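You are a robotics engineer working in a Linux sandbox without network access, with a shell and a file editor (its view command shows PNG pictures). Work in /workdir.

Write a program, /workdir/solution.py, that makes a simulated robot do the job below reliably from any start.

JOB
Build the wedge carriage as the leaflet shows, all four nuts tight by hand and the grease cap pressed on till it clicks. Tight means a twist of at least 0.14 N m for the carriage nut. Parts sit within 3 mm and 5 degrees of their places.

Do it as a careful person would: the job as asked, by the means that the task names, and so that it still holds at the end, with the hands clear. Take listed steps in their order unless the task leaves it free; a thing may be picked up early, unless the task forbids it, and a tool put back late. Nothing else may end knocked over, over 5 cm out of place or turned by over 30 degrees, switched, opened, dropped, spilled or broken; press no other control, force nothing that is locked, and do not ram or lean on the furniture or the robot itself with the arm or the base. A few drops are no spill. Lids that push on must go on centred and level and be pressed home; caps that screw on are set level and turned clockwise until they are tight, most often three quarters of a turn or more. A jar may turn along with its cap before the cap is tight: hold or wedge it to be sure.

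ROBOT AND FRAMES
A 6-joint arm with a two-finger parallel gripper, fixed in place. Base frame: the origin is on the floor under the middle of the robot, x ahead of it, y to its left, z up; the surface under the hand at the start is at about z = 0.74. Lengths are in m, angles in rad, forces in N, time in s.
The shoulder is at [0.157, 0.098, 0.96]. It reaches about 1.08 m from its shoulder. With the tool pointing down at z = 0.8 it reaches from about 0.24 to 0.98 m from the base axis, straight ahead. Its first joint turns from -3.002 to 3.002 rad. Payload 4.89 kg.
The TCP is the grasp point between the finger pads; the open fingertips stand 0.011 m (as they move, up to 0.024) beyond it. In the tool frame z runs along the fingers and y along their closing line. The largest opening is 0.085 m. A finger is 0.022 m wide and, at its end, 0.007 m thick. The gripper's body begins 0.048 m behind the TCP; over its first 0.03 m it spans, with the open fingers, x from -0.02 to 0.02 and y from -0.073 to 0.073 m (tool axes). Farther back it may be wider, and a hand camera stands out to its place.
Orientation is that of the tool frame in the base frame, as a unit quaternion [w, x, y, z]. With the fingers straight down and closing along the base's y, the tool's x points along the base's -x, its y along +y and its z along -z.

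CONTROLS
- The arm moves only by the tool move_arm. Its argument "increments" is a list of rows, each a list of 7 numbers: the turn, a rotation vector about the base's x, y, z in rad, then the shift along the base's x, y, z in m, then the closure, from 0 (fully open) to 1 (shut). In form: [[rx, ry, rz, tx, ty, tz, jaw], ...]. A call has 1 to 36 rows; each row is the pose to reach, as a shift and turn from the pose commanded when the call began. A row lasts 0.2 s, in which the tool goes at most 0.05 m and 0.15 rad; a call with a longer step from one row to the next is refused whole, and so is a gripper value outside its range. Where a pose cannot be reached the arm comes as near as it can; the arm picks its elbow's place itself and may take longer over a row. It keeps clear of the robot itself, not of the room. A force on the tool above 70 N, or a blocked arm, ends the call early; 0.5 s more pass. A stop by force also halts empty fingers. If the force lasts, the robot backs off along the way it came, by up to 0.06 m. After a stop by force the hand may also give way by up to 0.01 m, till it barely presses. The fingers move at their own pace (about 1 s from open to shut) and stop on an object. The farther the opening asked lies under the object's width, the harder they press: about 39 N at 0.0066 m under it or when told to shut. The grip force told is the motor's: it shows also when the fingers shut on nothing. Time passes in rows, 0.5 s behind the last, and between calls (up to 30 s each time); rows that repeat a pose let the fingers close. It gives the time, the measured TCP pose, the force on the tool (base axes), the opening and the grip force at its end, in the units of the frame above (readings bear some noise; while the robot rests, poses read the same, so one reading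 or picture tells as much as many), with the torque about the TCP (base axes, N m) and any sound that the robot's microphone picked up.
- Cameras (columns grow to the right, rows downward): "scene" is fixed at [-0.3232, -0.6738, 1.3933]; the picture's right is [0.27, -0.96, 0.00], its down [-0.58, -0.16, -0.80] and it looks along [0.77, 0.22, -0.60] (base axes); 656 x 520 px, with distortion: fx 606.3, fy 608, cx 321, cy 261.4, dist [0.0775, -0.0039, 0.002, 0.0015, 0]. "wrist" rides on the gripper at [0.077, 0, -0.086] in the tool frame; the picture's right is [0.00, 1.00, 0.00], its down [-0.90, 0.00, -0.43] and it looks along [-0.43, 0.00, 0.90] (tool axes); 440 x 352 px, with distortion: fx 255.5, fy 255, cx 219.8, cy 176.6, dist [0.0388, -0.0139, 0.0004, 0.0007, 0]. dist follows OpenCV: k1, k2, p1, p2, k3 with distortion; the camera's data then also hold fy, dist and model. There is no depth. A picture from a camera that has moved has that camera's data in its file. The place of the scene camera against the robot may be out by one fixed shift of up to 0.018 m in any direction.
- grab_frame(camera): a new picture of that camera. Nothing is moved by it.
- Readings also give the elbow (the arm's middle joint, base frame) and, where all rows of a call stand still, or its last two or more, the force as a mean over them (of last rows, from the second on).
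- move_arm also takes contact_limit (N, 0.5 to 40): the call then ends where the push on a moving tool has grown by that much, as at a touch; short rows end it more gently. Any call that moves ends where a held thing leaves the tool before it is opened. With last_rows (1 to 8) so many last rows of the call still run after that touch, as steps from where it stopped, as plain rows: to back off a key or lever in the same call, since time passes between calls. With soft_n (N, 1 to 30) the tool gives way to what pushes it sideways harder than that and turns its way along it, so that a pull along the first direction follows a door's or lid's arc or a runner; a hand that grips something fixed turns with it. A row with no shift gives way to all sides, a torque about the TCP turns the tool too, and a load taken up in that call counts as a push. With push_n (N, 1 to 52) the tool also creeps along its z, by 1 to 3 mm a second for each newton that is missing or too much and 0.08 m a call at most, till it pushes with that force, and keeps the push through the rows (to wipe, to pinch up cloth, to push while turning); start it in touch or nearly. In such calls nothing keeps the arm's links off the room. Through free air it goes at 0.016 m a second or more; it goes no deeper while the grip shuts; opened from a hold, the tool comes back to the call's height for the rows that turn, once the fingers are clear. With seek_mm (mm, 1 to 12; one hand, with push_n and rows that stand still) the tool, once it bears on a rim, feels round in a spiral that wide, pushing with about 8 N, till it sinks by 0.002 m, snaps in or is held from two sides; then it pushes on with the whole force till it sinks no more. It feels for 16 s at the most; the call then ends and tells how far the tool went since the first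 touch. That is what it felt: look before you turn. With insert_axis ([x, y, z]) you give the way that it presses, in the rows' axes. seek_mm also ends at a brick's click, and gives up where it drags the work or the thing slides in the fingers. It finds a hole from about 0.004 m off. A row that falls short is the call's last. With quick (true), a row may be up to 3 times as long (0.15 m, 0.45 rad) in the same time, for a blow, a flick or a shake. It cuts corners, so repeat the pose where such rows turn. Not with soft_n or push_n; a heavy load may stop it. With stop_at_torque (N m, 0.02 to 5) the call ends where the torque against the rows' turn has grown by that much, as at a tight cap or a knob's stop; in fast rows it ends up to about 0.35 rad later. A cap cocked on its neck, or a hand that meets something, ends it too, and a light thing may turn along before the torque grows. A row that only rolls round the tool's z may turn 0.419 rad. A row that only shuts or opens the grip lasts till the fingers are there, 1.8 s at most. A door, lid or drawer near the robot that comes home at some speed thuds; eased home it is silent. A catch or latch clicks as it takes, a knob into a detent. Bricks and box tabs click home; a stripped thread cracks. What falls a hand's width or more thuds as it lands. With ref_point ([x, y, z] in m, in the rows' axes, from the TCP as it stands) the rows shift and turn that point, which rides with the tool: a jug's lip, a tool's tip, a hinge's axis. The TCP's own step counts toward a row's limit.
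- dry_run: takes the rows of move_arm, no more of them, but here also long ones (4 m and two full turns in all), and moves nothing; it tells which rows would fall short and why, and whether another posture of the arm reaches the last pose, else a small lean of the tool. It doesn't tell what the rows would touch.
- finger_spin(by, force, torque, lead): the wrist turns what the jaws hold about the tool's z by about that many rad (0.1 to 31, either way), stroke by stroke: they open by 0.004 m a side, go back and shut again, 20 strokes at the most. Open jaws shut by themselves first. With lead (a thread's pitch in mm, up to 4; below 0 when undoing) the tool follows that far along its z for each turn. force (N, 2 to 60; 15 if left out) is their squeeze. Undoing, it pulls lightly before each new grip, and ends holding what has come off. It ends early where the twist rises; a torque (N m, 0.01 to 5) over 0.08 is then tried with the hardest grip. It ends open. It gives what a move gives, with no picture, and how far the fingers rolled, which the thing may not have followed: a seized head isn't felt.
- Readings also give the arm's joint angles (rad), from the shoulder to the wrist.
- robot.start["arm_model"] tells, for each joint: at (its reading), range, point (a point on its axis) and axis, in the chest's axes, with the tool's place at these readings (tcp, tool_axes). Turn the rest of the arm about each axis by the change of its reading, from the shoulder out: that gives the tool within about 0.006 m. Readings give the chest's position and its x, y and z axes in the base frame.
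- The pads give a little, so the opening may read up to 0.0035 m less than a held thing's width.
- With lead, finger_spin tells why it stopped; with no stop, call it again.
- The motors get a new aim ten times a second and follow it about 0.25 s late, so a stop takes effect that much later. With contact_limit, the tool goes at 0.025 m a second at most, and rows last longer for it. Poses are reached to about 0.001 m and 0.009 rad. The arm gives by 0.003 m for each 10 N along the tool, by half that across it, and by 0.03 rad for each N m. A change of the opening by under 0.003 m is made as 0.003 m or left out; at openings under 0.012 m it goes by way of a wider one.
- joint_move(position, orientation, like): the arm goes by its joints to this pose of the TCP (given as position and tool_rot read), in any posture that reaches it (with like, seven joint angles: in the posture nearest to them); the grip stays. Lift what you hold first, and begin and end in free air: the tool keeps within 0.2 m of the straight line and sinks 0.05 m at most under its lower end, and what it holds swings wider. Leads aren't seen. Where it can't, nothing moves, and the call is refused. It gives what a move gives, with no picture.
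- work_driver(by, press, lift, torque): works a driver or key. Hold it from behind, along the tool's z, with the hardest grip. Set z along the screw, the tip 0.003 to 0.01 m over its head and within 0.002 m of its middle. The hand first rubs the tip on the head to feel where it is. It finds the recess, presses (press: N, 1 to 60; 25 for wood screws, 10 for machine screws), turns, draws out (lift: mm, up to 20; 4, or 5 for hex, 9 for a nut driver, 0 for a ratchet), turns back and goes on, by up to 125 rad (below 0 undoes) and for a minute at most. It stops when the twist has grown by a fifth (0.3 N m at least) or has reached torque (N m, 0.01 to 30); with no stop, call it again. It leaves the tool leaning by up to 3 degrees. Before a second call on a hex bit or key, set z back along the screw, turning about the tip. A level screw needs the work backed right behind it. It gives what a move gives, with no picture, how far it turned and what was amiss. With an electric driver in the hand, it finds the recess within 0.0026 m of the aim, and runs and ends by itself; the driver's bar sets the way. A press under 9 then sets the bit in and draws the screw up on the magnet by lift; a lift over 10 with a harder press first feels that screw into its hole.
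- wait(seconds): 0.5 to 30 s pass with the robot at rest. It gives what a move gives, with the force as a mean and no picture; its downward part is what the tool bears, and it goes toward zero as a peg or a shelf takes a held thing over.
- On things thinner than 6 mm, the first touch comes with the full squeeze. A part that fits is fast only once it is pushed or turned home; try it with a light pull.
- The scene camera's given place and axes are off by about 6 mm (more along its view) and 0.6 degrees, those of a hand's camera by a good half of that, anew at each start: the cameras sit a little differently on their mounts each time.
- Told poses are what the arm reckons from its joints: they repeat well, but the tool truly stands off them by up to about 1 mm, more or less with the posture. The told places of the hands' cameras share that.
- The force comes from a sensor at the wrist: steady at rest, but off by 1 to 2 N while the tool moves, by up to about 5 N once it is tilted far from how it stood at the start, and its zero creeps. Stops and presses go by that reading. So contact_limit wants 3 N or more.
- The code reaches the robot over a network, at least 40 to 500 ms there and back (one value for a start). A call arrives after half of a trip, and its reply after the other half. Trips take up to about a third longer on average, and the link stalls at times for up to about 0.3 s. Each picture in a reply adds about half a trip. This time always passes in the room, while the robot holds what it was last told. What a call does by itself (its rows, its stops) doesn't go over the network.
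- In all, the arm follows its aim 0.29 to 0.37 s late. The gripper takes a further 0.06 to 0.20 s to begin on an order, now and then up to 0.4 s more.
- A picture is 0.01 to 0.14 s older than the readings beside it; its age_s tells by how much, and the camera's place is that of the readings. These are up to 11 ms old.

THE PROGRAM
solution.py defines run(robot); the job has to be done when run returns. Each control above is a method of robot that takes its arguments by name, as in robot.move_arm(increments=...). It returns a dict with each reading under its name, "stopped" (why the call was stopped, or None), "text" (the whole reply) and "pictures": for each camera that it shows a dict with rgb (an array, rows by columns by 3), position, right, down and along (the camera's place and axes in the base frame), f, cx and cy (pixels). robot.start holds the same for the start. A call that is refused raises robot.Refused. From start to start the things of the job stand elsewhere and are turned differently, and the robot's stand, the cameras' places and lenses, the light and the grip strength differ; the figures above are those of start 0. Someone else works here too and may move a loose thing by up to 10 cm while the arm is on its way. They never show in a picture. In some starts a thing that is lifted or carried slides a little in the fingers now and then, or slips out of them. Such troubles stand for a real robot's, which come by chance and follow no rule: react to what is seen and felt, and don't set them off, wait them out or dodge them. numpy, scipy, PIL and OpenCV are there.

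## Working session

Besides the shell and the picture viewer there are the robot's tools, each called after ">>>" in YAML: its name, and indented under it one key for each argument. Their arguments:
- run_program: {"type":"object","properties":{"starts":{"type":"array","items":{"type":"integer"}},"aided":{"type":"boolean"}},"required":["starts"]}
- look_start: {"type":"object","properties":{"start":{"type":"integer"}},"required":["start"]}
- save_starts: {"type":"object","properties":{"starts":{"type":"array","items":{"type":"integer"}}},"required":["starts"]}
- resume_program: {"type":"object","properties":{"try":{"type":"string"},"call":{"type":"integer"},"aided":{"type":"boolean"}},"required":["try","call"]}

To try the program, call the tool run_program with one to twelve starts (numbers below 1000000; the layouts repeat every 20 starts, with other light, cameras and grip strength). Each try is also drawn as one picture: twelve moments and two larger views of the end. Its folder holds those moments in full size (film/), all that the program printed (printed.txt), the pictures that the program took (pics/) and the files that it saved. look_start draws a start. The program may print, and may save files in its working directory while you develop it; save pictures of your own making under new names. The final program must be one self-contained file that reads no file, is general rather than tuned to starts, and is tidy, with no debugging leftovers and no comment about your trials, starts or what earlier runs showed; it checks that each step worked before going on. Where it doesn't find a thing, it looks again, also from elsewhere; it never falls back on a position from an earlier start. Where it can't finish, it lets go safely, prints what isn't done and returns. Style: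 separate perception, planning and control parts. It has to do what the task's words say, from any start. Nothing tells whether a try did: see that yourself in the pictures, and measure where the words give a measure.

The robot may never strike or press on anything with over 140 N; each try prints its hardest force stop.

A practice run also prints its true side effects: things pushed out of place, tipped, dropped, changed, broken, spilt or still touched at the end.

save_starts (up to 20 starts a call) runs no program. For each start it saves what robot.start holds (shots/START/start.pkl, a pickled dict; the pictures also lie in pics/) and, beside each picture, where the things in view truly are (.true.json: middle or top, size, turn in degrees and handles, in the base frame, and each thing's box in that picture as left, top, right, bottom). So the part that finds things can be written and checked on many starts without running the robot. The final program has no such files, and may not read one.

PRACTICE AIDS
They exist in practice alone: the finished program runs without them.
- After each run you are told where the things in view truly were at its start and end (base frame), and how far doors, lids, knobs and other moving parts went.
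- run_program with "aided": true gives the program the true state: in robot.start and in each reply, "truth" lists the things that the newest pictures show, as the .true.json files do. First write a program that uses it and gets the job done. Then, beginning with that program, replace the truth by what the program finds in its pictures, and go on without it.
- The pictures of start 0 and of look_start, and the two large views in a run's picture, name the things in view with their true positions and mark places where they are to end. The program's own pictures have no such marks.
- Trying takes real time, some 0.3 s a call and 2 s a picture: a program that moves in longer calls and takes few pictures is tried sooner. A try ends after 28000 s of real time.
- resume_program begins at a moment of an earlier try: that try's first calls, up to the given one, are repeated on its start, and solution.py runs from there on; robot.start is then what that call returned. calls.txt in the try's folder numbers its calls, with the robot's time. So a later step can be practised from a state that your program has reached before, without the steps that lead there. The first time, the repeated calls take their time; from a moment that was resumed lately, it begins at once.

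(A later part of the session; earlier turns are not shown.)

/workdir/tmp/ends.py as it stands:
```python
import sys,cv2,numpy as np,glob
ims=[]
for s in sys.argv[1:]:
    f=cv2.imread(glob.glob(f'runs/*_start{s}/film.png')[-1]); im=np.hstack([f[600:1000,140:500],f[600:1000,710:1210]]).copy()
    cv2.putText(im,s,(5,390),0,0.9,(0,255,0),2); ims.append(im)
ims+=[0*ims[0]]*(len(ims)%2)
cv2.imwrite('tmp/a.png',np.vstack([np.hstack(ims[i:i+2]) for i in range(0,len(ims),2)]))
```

View /workdir/tmp/a.png

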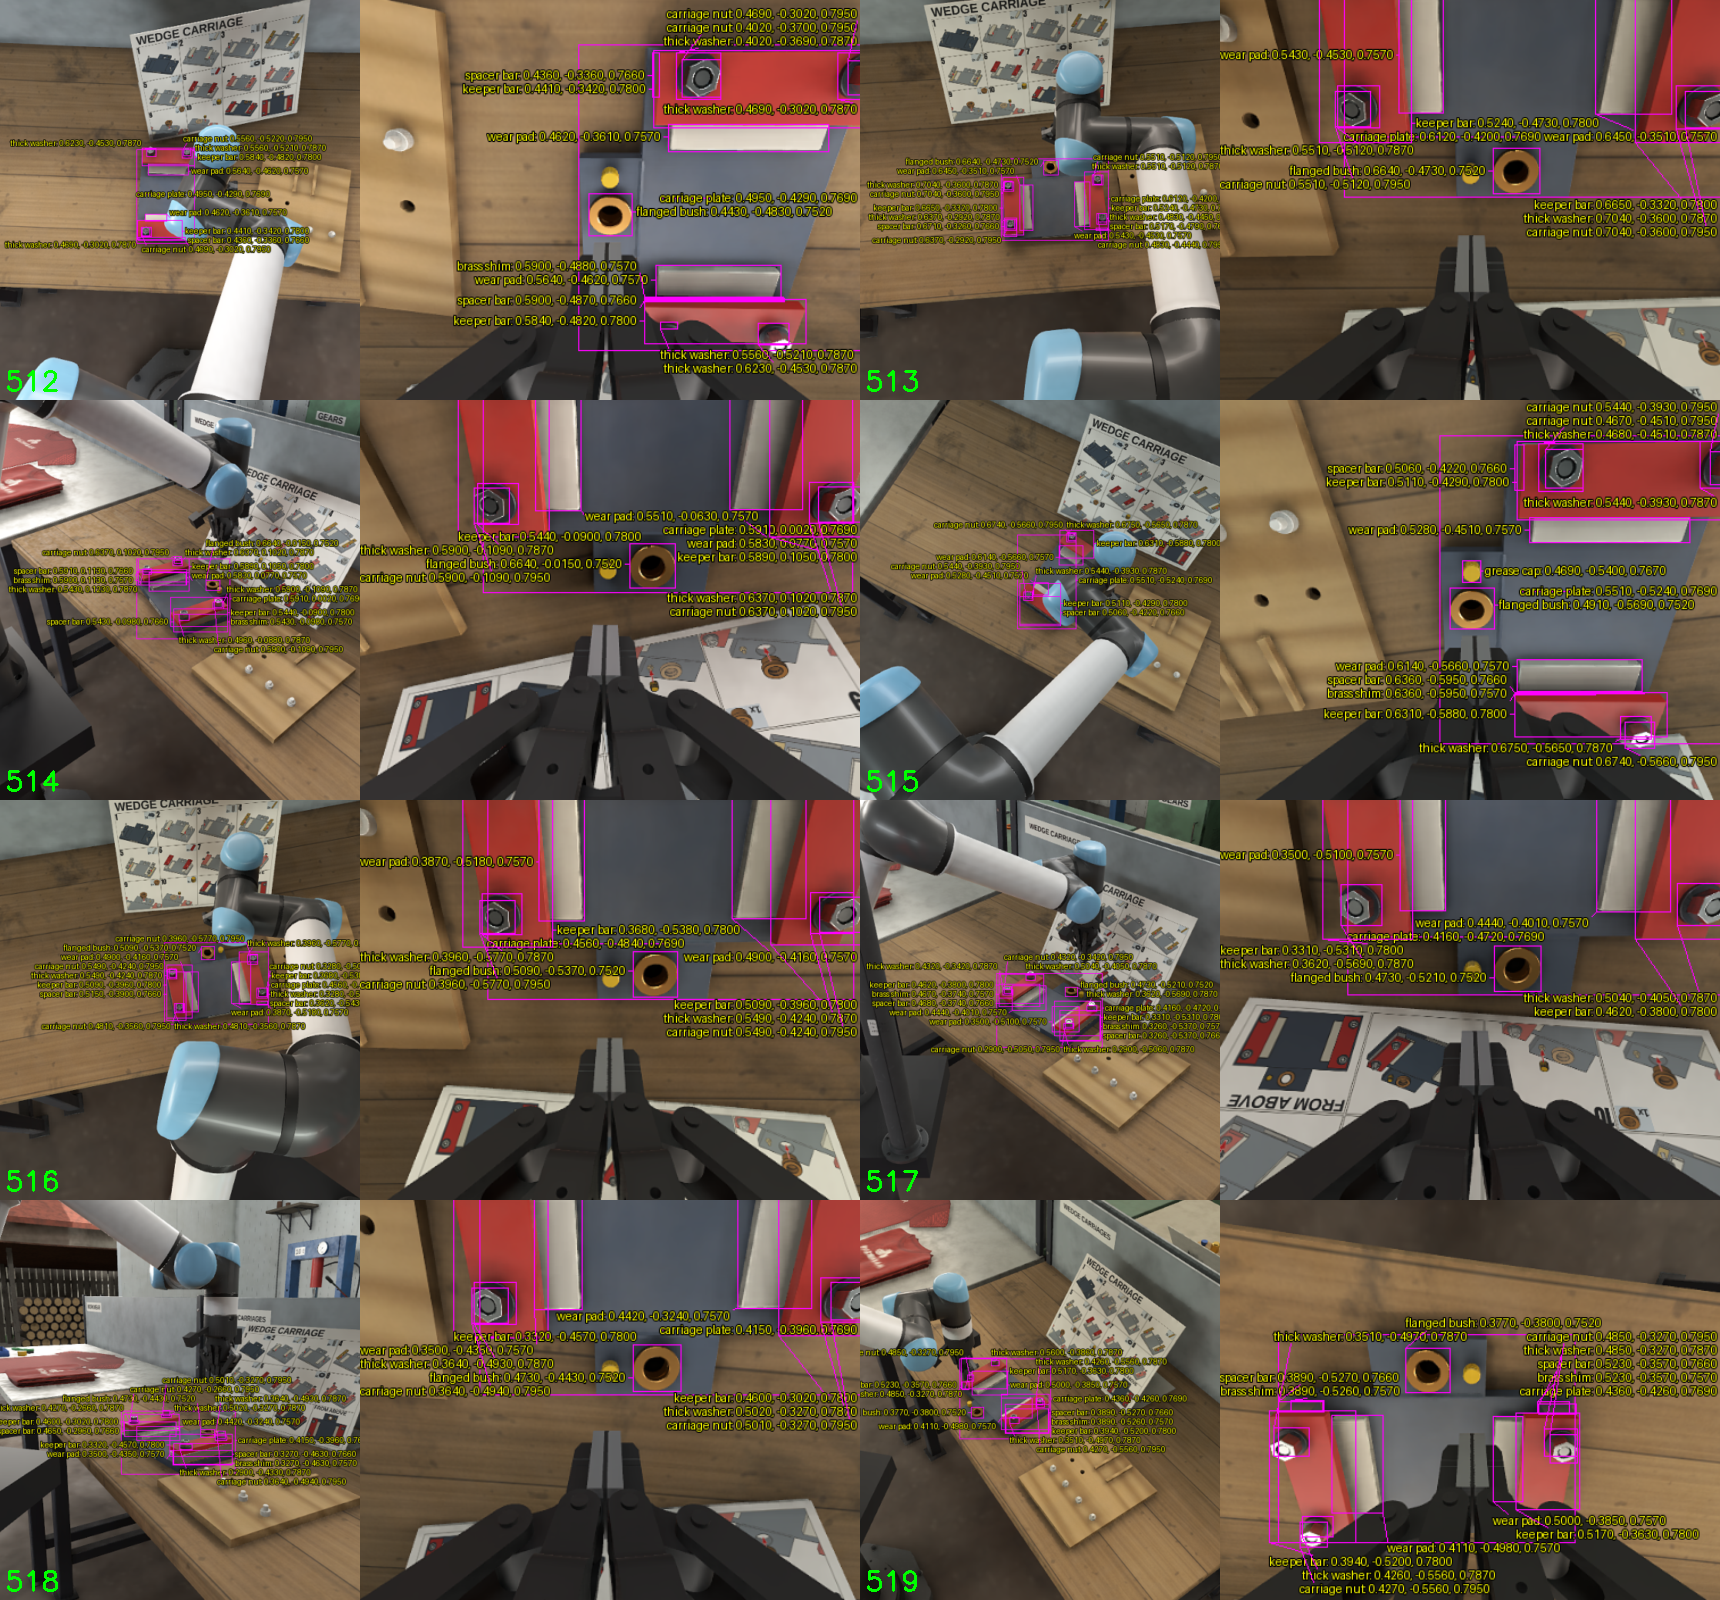

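>>> run_program:
  starts: [512,513,514,515,516,517,518,519]
  aided: false

```text
start 512: the program ran to its end; ended at 2445 s after 919 calls; force stops 0; side effects: none; picture: runs/036_start512/film.png
truly, at the start (base frame, m): carriage plate middle [0.495, -0.429, 0.769], turned 135.0 degrees; wear pad middle [0.675, -0.268, 0.746], turned -44.0 degrees; dowel pin middle [0.045, -0.689, 0.754], turned -26.0 degrees; brass shim middle [0.28, -0.689, 0.763], turned -55.0 degrees; spacer bar middle [0.713, -0.312, 0.749], turned 142.0 degrees; keeper bar middle [0.595, -0.185, 0.745], turned -138.0 degrees; thick washer middle [0.287, -0.552, 0.764], turned -145.0 degrees; thick washer middle [0.241, -0.584, 0.764], turned -145.0 degrees; wear pad middle [0.832, -0.406, 0.746], turned 149.0 degrees; dowel pin middle [0.309, -0.373, 0.754], turned 55.0 degrees; brass shim middle [0.312, -0.733, 0.763], turned -55.0 degrees; spacer bar middle [0.549, -0.249, 0.749], turned -137.0 degrees; keeper bar middle [0.67, -0.088, 0.745], turned -126.0 degrees; thick washer middle [0.195, -0.617, 0.764], turned -145.0 degrees; thick washer middle [0.15, -0.649, 0.764], turned -145.0 degrees; flanged bush middle [0.201, -0.469, 0.751], turned 171.0 degrees
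truly, at the end (base frame, m): carriage plate middle [0.495, -0.429, 0.769], turned 135.0 degrees; wear pad middle [0.564, -0.462, 0.757], turned 135.0 degrees; spacer bar middle [0.59, -0.487, 0.766], turned -45.0 degrees; keeper bar middle [0.584, -0.482, 0.78], turned -45.0 degrees; thick washer middle [0.556, -0.521, 0.787], turned -112.0 degrees; thick washer middle [0.623, -0.453, 0.787], turned 81.0 degrees; wear pad middle [0.462, -0.361, 0.757], turned 135.0 degrees; brass shim middle [0.59, -0.488, 0.757], turned -45.0 degrees; spacer bar middle [0.436, -0.336, 0.766], turned 135.0 degrees; keeper bar middle [0.441, -0.342, 0.78], turned 135.0 degrees; thick washer middle [0.469, -0.302, 0.787], turned -112.0 degrees; thick washer middle [0.402, -0.369, 0.787], turned -99.0 degrees; flanged bush middle [0.443, -0.483, 0.752], turned -146.0 degrees; carriage nut middle [0.402, -0.37, 0.795], turned 39.0 degrees; carriage nut middle [0.556, -0.522, 0.795], turned -141.0 degrees; carriage nut middle [0.469, -0.302, 0.795], turned -79.0 degrees
the washer couldn't be lined up
the washer has slipped out of the fingers
the washer has slipped out of the fingers
the washer couldn't be lined up
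the nut has slipped out of the fingers
The wedge carriage is built.

start 513: the program ran to its end; ended at 2025 s after 728 calls; force stops 0; side effects: none; picture: runs/036_start513/film.png
truly, at the start (base frame, m): carriage plate middle [0.612, -0.42, 0.769], turned -135.0 degrees; wear pad middle [0.898, -0.217, 0.746], turned 152.0 degrees; dowel pin middle [0.74, -0.54, 0.754], turned -20.0 degrees; brass shim middle [0.474, -0.681, 0.763], turned -44.0 degrees; spacer bar middle [0.848, -0.398, 0.749], turned -35.0 degrees; keeper bar middle [0.763, -0.247, 0.745], turned -50.0 degrees; thick washer middle [0.455, -0.545, 0.764], turned -134.0 degrees; thick washer middle [0.416, -0.586, 0.764], turned -134.0 degrees; wear pad middle [0.954, -0.271, 0.746], turned -27.0 degrees; dowel pin middle [0.478, -0.829, 0.745], turned -106.0 degrees; brass shim middle [0.513, -0.718, 0.763], turned -44.0 degrees; spacer bar middle [0.665, -0.171, 0.749], turned 83.0 degrees; keeper bar middle [0.838, -0.084, 0.745], turned -175.0 degrees; thick washer middle [0.377, -0.626, 0.764], turned -134.0 degrees; thick washer middle [0.338, -0.666, 0.764], turned -134.0 degrees; flanged bush middle [0.382, -0.364, 0.751], turned -66.0 degrees
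truly, at the end (base frame, m): carriage plate middle [0.612, -0.42, 0.769], turned -135.0 degrees; wear pad middle [0.543, -0.453, 0.757], turned 45.0 degrees; spacer bar middle [0.671, -0.326, 0.766], turned -135.0 degrees; keeper bar middle [0.524, -0.473, 0.78], turned -135.0 degrees; thick washer middle [0.551, -0.512, 0.787], turned -113.0 degrees; thick washer middle [0.637, -0.292, 0.787], turned -111.0 degrees; wear pad middle [0.645, -0.351, 0.757], turned 45.0 degrees; spacer bar middle [0.517, -0.479, 0.766], turned 45.0 degrees; keeper bar middle [0.665, -0.332, 0.78], turned 45.0 degrees; thick washer middle [0.704, -0.36, 0.787], turned -104.0 degrees; thick washer middle [0.483, -0.445, 0.787], turned -106.0 degrees; flanged bush middle [0.664, -0.473, 0.752], turned -142.0 degrees; carriage nut middle [0.551, -0.512, 0.795], turned -20.0 degrees; carriage nut middle [0.483, -0.444, 0.795], turned 163.0 degrees; carriage nut middle [0.637, -0.292, 0.795], turned 102.0 degrees; carriage nut middle [0.704, -0.36, 0.795], turned 160.0 degrees
The wedge carriage is built.

start 514: the program ran to its end; ended at 2180 s after 862 calls; force stops 0; side effects: none; picture: runs/036_start514/film.png
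truly, at the start (base frame, m): carriage plate middle [0.591, 0.002, 0.769], turned -103.0 degrees; wear pad middle [0.655, 0.364, 0.746], turned -132.0 degrees; dowel pin middle [0.714, -0.17, 0.754], turned 38.0 degrees; brass shim middle [0.618, -0.315, 0.763], turned 0.0 degrees; spacer bar middle [0.405, -0.059, 0.749], turned -167.0 degrees; keeper bar middle [0.448, 0.253, 0.745], turned -180.0 degrees; thick washer middle [0.51, -0.231, 0.764], turned -90.0 degrees; thick washer middle [0.51, -0.287, 0.764], turned -90.0 degrees; wear pad middle [0.634, 0.252, 0.746], turned 99.0 degrees; dowel pin middle [0.413, -0.461, 0.754], turned 129.0 degrees; brass shim middle [0.672, -0.315, 0.763], turned 0.0 degrees; spacer bar middle [0.528, 0.255, 0.749], turned 5.0 degrees; keeper bar middle [0.577, 0.46, 0.745], turned 91.0 degrees; thick washer middle [0.51, -0.343, 0.764], turned -90.0 degrees; thick washer middle [0.51, -0.399, 0.764], turned -90.0 degrees; flanged bush middle [0.574, -0.45, 0.756], turned 172.0 degrees
truly, at the end (base frame, m): carriage plate middle [0.591, 0.002, 0.769], turned -103.0 degrees; wear pad middle [0.583, 0.077, 0.757], turned -103.0 degrees; brass shim middle [0.59, 0.113, 0.757], turned 77.0 degrees; spacer bar middle [0.591, 0.113, 0.766], turned -103.0 degrees; keeper bar middle [0.544, -0.09, 0.78], turned -102.0 degrees; thick washer middle [0.59, -0.109, 0.787], turned -58.0 degrees; thick washer middle [0.543, 0.123, 0.787], turned -58.0 degrees; wear pad middle [0.551, -0.063, 0.757], turned 77.0 degrees; brass shim middle [0.543, -0.098, 0.757], turned 77.0 degrees; spacer bar middle [0.543, -0.098, 0.766], turned -103.0 degrees; keeper bar middle [0.589, 0.105, 0.78], turned 77.0 degrees; thick washer middle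 [0.637, 0.102, 0.787], turned -59.0 degrees; thick washer middle [0.496, -0.088, 0.787], turned -37.0 degrees; flanged bush middle [0.664, -0.015, 0.752], turned 164.0 degrees; carriage nut middle [0.59, -0.109, 0.795], turned -49.0 degrees; carriage nut middle [0.637, 0.102, 0.795], turned 72.0 degrees
the wear pad isn't between the fingers as it should be
the dowel pin has shifted in the fingers
the dowel pin has shifted in the fingers
the dowel pin has shifted in the fingers
the dowel pin has shifted in the fingers
the dowel pin has shifted in the fingers
The wedge carriage is built.

start 515: the program ran to its end; ended at 2046 s after 716 calls; force stops 0; side effects: none; picture: runs/036_start515/film.png
truly, at the start (base frame, m): carriage plate middle [0.551, -0.523, 0.769], turned 127.0 degrees; wear pad middle [0.695, -0.155, 0.746], turned -151.0 degrees; dowel pin middle [0.433, -0.605, 0.754], turned -179.0 degrees; brass shim middle [0.356, -0.73, 0.763], turned -45.0 degrees; spacer bar middle [0.488, -0.324, 0.749], turned -49.0 degrees; keeper bar middle [0.953, -0.355, 0.745], turned -16.0 degrees; thick washer middle [0.339, -0.595, 0.764], turned -135.0 degrees; thick washer middle [0.299, -0.634, 0.764], turned -135.0 degrees; wear pad middle [0.847, -0.507, 0.746], turned -150.0 degrees; dowel pin middle [0.526, -0.765, 0.754], turned 25.0 degrees; brass shim middle [0.394, -0.769, 0.763], turned -45.0 degrees; spacer bar middle [0.64, -0.314, 0.749], turned -18.0 degrees; keeper bar middle [0.905, -0.178, 0.745], turned 151.0 degrees; thick washer middle [0.26, -0.674, 0.764], turned -135.0 degrees; thick washer middle [0.22, -0.713, 0.764], turned -135.0 degrees; flanged bush middle [0.323, -0.436, 0.751], turned 83.0 degrees
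truly, at the end (base frame, m): carriage plate middle [0.551, -0.524, 0.769], turned 127.0 degrees; wear pad middle [0.528, -0.451, 0.757], turned 127.0 degrees; brass shim middle [0.636, -0.595, 0.757], turned -53.0 degrees; spacer bar middle [0.636, -0.595, 0.766], turned -53.0 degrees; keeper bar middle [0.631, -0.588, 0.78], turned -53.0 degrees; thick washer middle [0.468, -0.451, 0.787], turned -120.0 degrees; wear pad middle [0.614, -0.566, 0.757], turned 127.0 degrees; spacer bar middle [0.506, -0.422, 0.766], turned -53.0 degrees; keeper bar middle [0.511, -0.429, 0.78], turned 127.0 degrees; thick washer middle [0.544, -0.393, 0.787], turned -98.0 degrees; thick washer middle [0.675, -0.565, 0.787], turned -98.0 degrees; flanged bush middle [0.491, -0.569, 0.752], turned 110.0 degrees; carriage nut middle [0.467, -0.451, 0.795], turned 91.0 degrees; carriage nut middle [0.674, -0.566, 0.795], turned 94.0 degrees; carriage nut middle [0.544, -0.393, 0.795], turned -25.0 degrees; grease cap middle [0.469, -0.54, 0.767], turned 92.0 degrees
The wedge carriage is built.

start 516: the program ran to its end; ended at 1871 s after 684 calls; force stops 0; side effects: none; picture: runs/036_start516/film.png
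truly, at the start (base frame, m): carriage plate middle [0.456, -0.484, 0.769], turned -135.0 degrees; wear pad middle [0.49, -0.228, 0.746], turned 153.0 degrees; dowel pin middle [0.552, -0.645, 0.754], turned -153.0 degrees; brass shim middle [0.304, -0.741, 0.763], turned -47.0 degrees; spacer bar middle [0.802, -0.307, 0.749], turned -122.0 degrees; keeper bar middle [0.628, -0.168, 0.745], turned -152.0 degrees; thick washer middle [0.291, -0.605, 0.764], turned -137.0 degrees; thick washer middle [0.25, -0.643, 0.764], turned -137.0 degrees; wear pad middle [0.713, -0.413, 0.746], turned -116.0 degrees; dowel pin middle [0.152, -0.53, 0.754], turned -165.0 degrees; brass shim middle [0.341, -0.78, 0.763], turned -47.0 degrees; spacer bar middle [0.616, -0.29, 0.749], turned 53.0 degrees; keeper bar middle [0.771, -0.073, 0.745], turned -166.0 degrees; thick washer middle [0.209, -0.681, 0.764], turned -137.0 degrees; thick washer middle [0.168, -0.72, 0.764], turned -137.0 degrees; flanged bush middle [0.387, -0.628, 0.756], turned -49.0 degrees
truly, at the end (base frame, m): carriage plate middle [0.456, -0.484, 0.769], turned -135.0 degrees; wear pad middle [0.387, -0.518, 0.757], turned -135.0 degrees; spacer bar middle [0.515, -0.39, 0.766], turned -135.0 degrees; keeper bar middle [0.368, -0.538, 0.78], turned -135.0 degrees; thick washer middle [0.481, -0.356, 0.787], turned -111.0 degrees; thick washer middle [0.328, -0.509, 0.787], turned -94.0 degrees; wear pad middle [0.49, -0.416, 0.757], turned -135.0 degrees; spacer bar middle [0.362, -0.543, 0.766], turned 45.0 degrees; keeper bar middle [0.509, -0.396, 0.78], turned 45.0 degrees; thick washer middle [0.396, -0.577, 0.787], turned -93.0 degrees; thick washer middle [0.549, -0.424, 0.787], turned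 -92.0 degrees; flanged bush middle [0.509, -0.537, 0.752], turned -123.0 degrees; carriage nut middle [0.549, -0.424, 0.795], turned 159.0 degrees; carriage nut middle [0.396, -0.577, 0.795], turned -20.0 degrees; carriage nut middle [0.328, -0.509, 0.795], turned -139.0 degrees; carriage nut middle [0.481, -0.356, 0.795], turned -138.0 degrees
the grease cap isn't between the fingers as it should be
The wedge carriage is built.

start 517: the program ran to its end; ended at 2321 s after 853 calls; force stops 0; side effects: none; picture: runs/036_start517/film.png
truly, at the start (base frame, m): carriage plate middle [0.416, -0.472, 0.769], turned -131.0 degrees; wear pad middle [0.621, -0.244, 0.746], turned -39.0 degrees; dowel pin middle [0.347, -0.346, 0.754], turned -177.0 degrees; brass shim middle [0.214, -0.66, 0.763], turned -45.0 degrees; spacer bar middle [0.472, -0.241, 0.749], turned -152.0 degrees; keeper bar middle [0.696, -0.349, 0.745], turned 61.0 degrees; thick washer middle [0.197, -0.524, 0.764], turned -135.0 degrees; thick washer middle [0.158, -0.564, 0.764], turned -135.0 degrees; wear pad middle [0.702, -0.099, 0.746], turned 55.0 degrees; dowel pin middle [0.249, -0.757, 0.754], turned 146.0 degrees; brass shim middle [0.252, -0.698, 0.763], turned -45.0 degrees; spacer bar middle [0.522, -0.168, 0.749], turned -137.0 degrees; keeper bar middle [0.562, -0.04, 0.745], turned 144.0 degrees; thick washer middle [0.118, -0.603, 0.764], turned -135.0 degrees; thick washer middle [0.078, -0.643, 0.764], turned -135.0 degrees; flanged bush middle [0.117, -0.687, 0.765], turned 152.0 degrees
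truly, at the end (base frame, m): carriage plate middle [0.416, -0.472, 0.769], turned -131.0 degrees; wear pad middle [0.444, -0.401, 0.757], turned -131.0 degrees; brass shim middle [0.467, -0.374, 0.757], turned 49.0 degrees; spacer bar middle [0.468, -0.374, 0.766], turned -131.0 degrees; keeper bar middle [0.331, -0.531, 0.78], turned -131.0 degrees; thick washer middle [0.504, -0.405, 0.787], turned -85.0 degrees; thick washer middle [0.29, -0.506, 0.787], turned -63.0 degrees; wear pad middle [0.35, -0.51, 0.757], turned 49.0 degrees; brass shim middle [0.326, -0.537, 0.757], turned 49.0 degrees; spacer bar middle [0.326, -0.537, 0.766], turned -131.0 degrees; keeper bar middle [0.462, -0.38, 0.78], turned 49.0 degrees; thick washer middle [0.432, -0.342, 0.787], turned -63.0 degrees; thick washer middle [0.362, -0.569, 0.787], turned -63.0 degrees; flanged bush middle [0.473, -0.521, 0.752], turned 114.0 degrees; carriage nut middle [0.432, -0.342, 0.795], turned -134.0 degrees; carriage nut middle [0.29, -0.505, 0.795], turned 167.0 degrees
the wear pad has slipped out of the fingers
the wear pad didn't go in
the fingers met something beside the wear pad
the wear pad has slipped out of the fingers
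the wear pad has slipped out of the fingers
The wedge carriage is built.

start 518: the program ran to its end; ended at 1864 s after 644 calls; force stops 0; side effects: none; picture: runs/036_start518/film.png
truly, at the start (base frame, m): carriage plate middle [0.415, -0.396, 0.769], turned -129.0 degrees; wear pad middle [0.656, -0.146, 0.746], turned 113.0 degrees; dowel pin middle [0.165, -0.375, 0.754], turned -176.0 degrees; brass shim middle [0.25, -0.624, 0.763], turned -45.0 degrees; spacer bar middle [0.31, -0.239, 0.749], turned 158.0 degrees; keeper bar middle [0.658, -0.289, 0.745], turned 45.0 degrees; thick washer middle [0.233, -0.489, 0.764], turned -135.0 degrees; thick washer middle [0.193, -0.528, 0.764], turned -135.0 degrees; wear pad middle [0.569, -0.293, 0.746], turned -133.0 degrees; dowel pin middle [0.15, -0.758, 0.754], turned 9.0 degrees; brass shim middle [0.288, -0.663, 0.763], turned -45.0 degrees; spacer bar middle [0.541, -0.121, 0.749], turned -47.0 degrees; keeper bar middle [0.766, -0.019, 0.745], turned 156.0 degrees; thick washer middle [0.153, -0.568, 0.764], turned -135.0 degrees; thick washer middle [0.114, -0.607, 0.764], turned -135.0 degrees; flanged bush middle [0.22, -0.329, 0.751], turned -123.0 degrees
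truly, at the end (base frame, m): carriage plate middle [0.415, -0.396, 0.769], turned -129.0 degrees; wear pad middle [0.442, -0.324, 0.757], turned 51.0 degrees; spacer bar middle [0.327, -0.463, 0.766], turned -129.0 degrees; keeper bar middle [0.332, -0.457, 0.78], turned -129.0 degrees; thick washer middle [0.427, -0.266, 0.787], turned -85.0 degrees; thick washer middle [0.29, -0.433, 0.787], turned -84.0 degrees; wear pad middle [0.35, -0.435, 0.757], turned -129.0 degrees; brass shim middle [0.327, -0.463, 0.757], turned 51.0 degrees; spacer bar middle [0.465, -0.296, 0.766], turned -129.0 degrees; keeper bar middle [0.46, -0.302, 0.78], turned 51.0 degrees; thick washer middle [0.502, -0.327, 0.787], turned -84.0 degrees; thick washer middle [0.364, -0.493, 0.787], turned -61.0 degrees; flanged bush middle [0.473, -0.443, 0.752], turned -164.0 degrees; carriage nut middle [0.427, -0.266, 0.795], turned -74.0 degrees; carriage nut middle [0.501, -0.327, 0.795], turned -16.0 degrees; carriage nut middle [0.364, -0.494, 0.795], turned 164.0 degrees
The wedge carriage is built.

start 519: the program ran to its end; ended at 2090 s after 669 calls; force stops 0; side effects: none; picture: runs/036_start519/film.png
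truly, at the start (base frame, m): carriage plate middle [0.436, -0.426, 0.769], turned 52.0 degrees; wear pad middle [0.684, -0.518, 0.746], turned 144.0 degrees; dowel pin middle [0.433, -0.899, 0.754], turned -102.0 degrees; brass shim middle [0.249, -0.766, 0.763], turned -45.0 degrees; spacer bar middle [0.505, -0.628, 0.749], turned -63.0 degrees; keeper bar middle [0.638, -0.264, 0.745], turned -135.0 degrees; thick washer middle [0.233, -0.63, 0.764], turned -135.0 degrees; thick washer middle [0.193, -0.67, 0.764], turned -135.0 degrees; wear pad middle [0.742, -0.411, 0.746], turned 19.0 degrees; dowel pin middle [0.247, -0.511, 0.754], turned -134.0 degrees; brass shim middle [0.288, -0.804, 0.763], turned -45.0 degrees; spacer bar middle [0.582, -0.312, 0.749], turned 49.0 degrees; keeper bar middle [0.771, -0.214, 0.745], turned 71.0 degrees; thick washer middle [0.153, -0.709, 0.764], turned -135.0 degrees; thick washer middle [0.114, -0.749, 0.764], turned -135.0 degrees; flanged bush middle [0.325, -0.84, 0.751], turned -143.0 degrees
truly, at the end (base frame, m): carriage plate middle [0.436, -0.426, 0.769], turned 52.0 degrees; wear pad middle [0.5, -0.385, 0.757], turned -128.0 degrees; brass shim middle [0.389, -0.526, 0.757], turned 52.0 degrees; spacer bar middle [0.389, -0.527, 0.766], turned 52.0 degrees; keeper bar middle [0.517, -0.363, 0.78], turned 52.0 degrees; thick washer middle [0.351, -0.497, 0.787], turned -83.0 degrees; thick washer middle [0.56, -0.386, 0.787], turned -76.0 degrees; wear pad middle [0.411, -0.498, 0.757], turned 52.0 degrees; brass shim middle [0.523, -0.357, 0.757], turned 52.0 degrees; spacer bar middle [0.523, -0.357, 0.766], turned 52.0 degrees; keeper bar middle [0.394, -0.52, 0.78], turned -128.0 degrees;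 thick washer middle [0.485, -0.327, 0.787], turned -83.0 degrees; thick washer middle [0.426, -0.556, 0.787], turned -83.0 degrees; flanged bush middle [0.377, -0.38, 0.752], turned 156.0 degrees; carriage nut middle [0.427, -0.556, 0.795], turned -72.0 degrees; carriage nut middle [0.485, -0.327, 0.795], turned 168.0 degrees
The wedge carriage is built.
```

```bash
cd /workdir; python tmp/ends.py 512 513 514 515 516 517 518 519; cp tmp/a.png tmp/b.png; cat > tmp/seq.py <<'E'
import sys,cv2,numpy as np,glob,json
s,lo,hi=sys.argv[1],int(sys.argv[2]),int(sys.argv[3])
d=glob.glob(f'runs/*_start{s}')[-1]; f=sorted(glob.glob(d+'/pics/*_wrist.png'),key=lambda p:int(p.split('/')[-1].split('_')[0]))
ims=[]
for i in range(lo,min(hi,len(f))):
    im=cv2.resize(cv2.imread(f[i])[110:300,120:320],None,fx=1,fy=1); cv2.putText(im,str(i),(3,18),0,0.6,(0,255,0),2); ims.append(im)
ims+=[0*ims[0]]*(-len(ims)%8)
cv2.imwrite('tmp/a.png',np.vstack([np.hstack(ims[i:i+8]) for i in range(0,len(ims),8)]))
E
python tmp/seq.py 514 56 112
```

```text
(no output)
```

View /workdir/tmp/b.png

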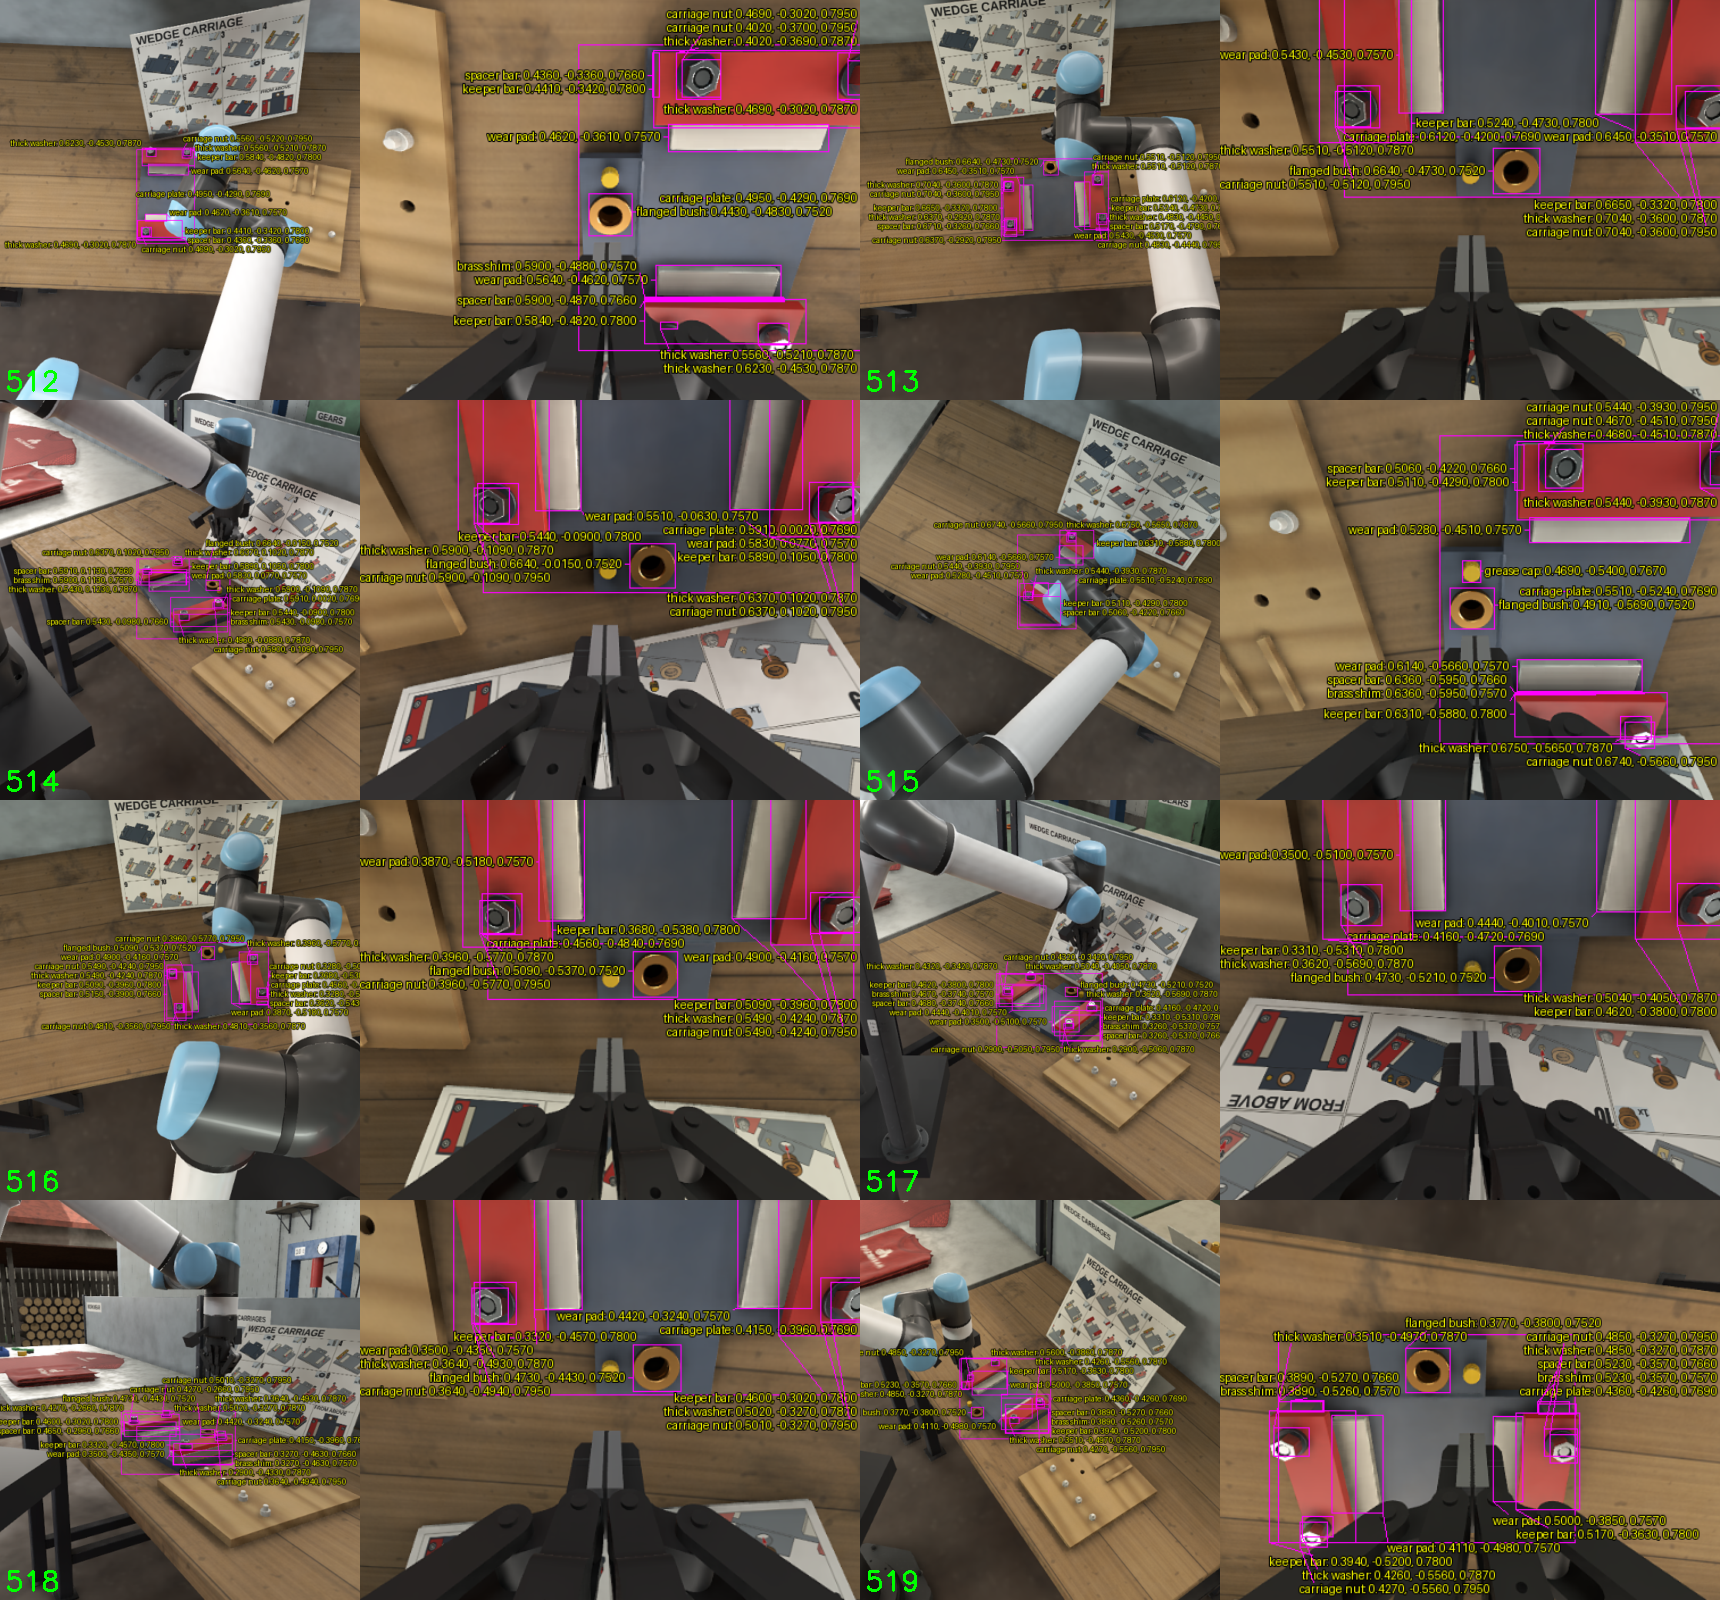

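View /workdir/tmp/a.png

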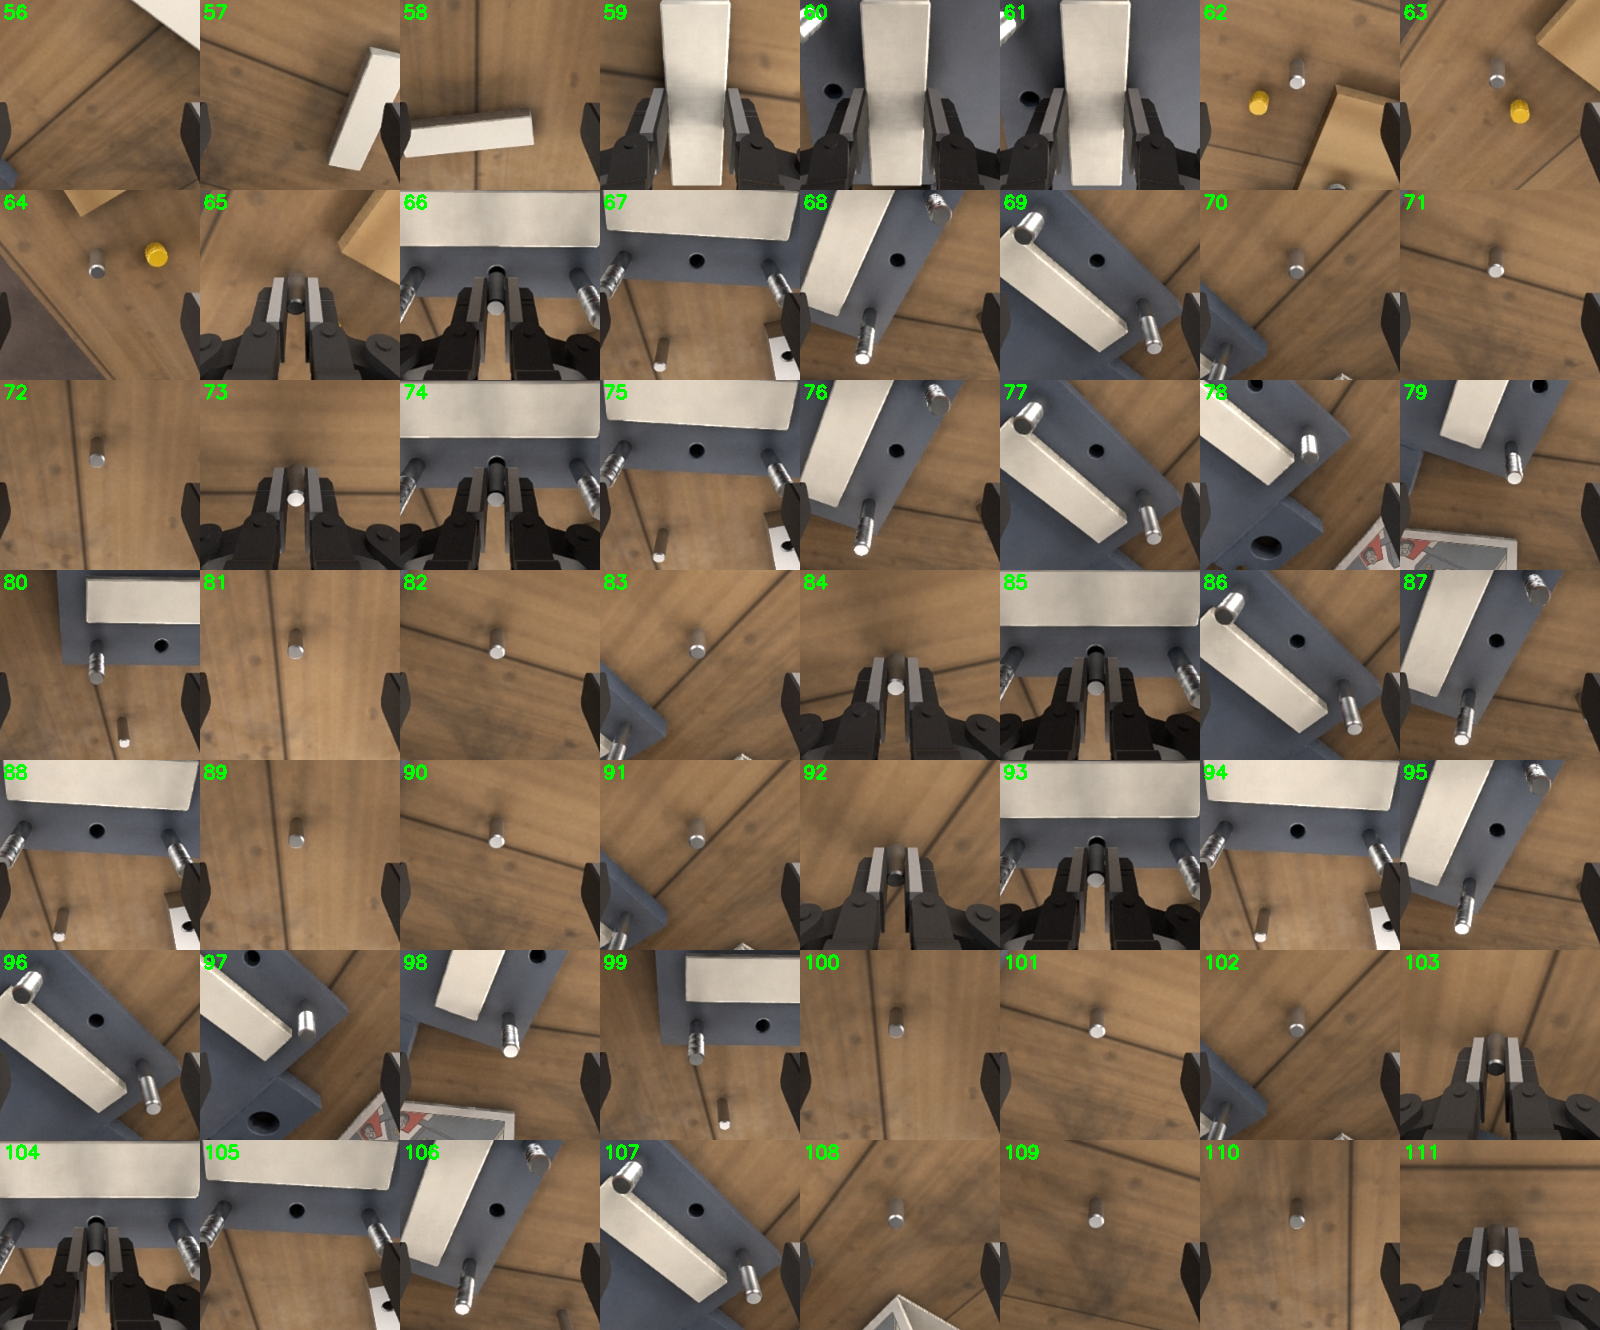

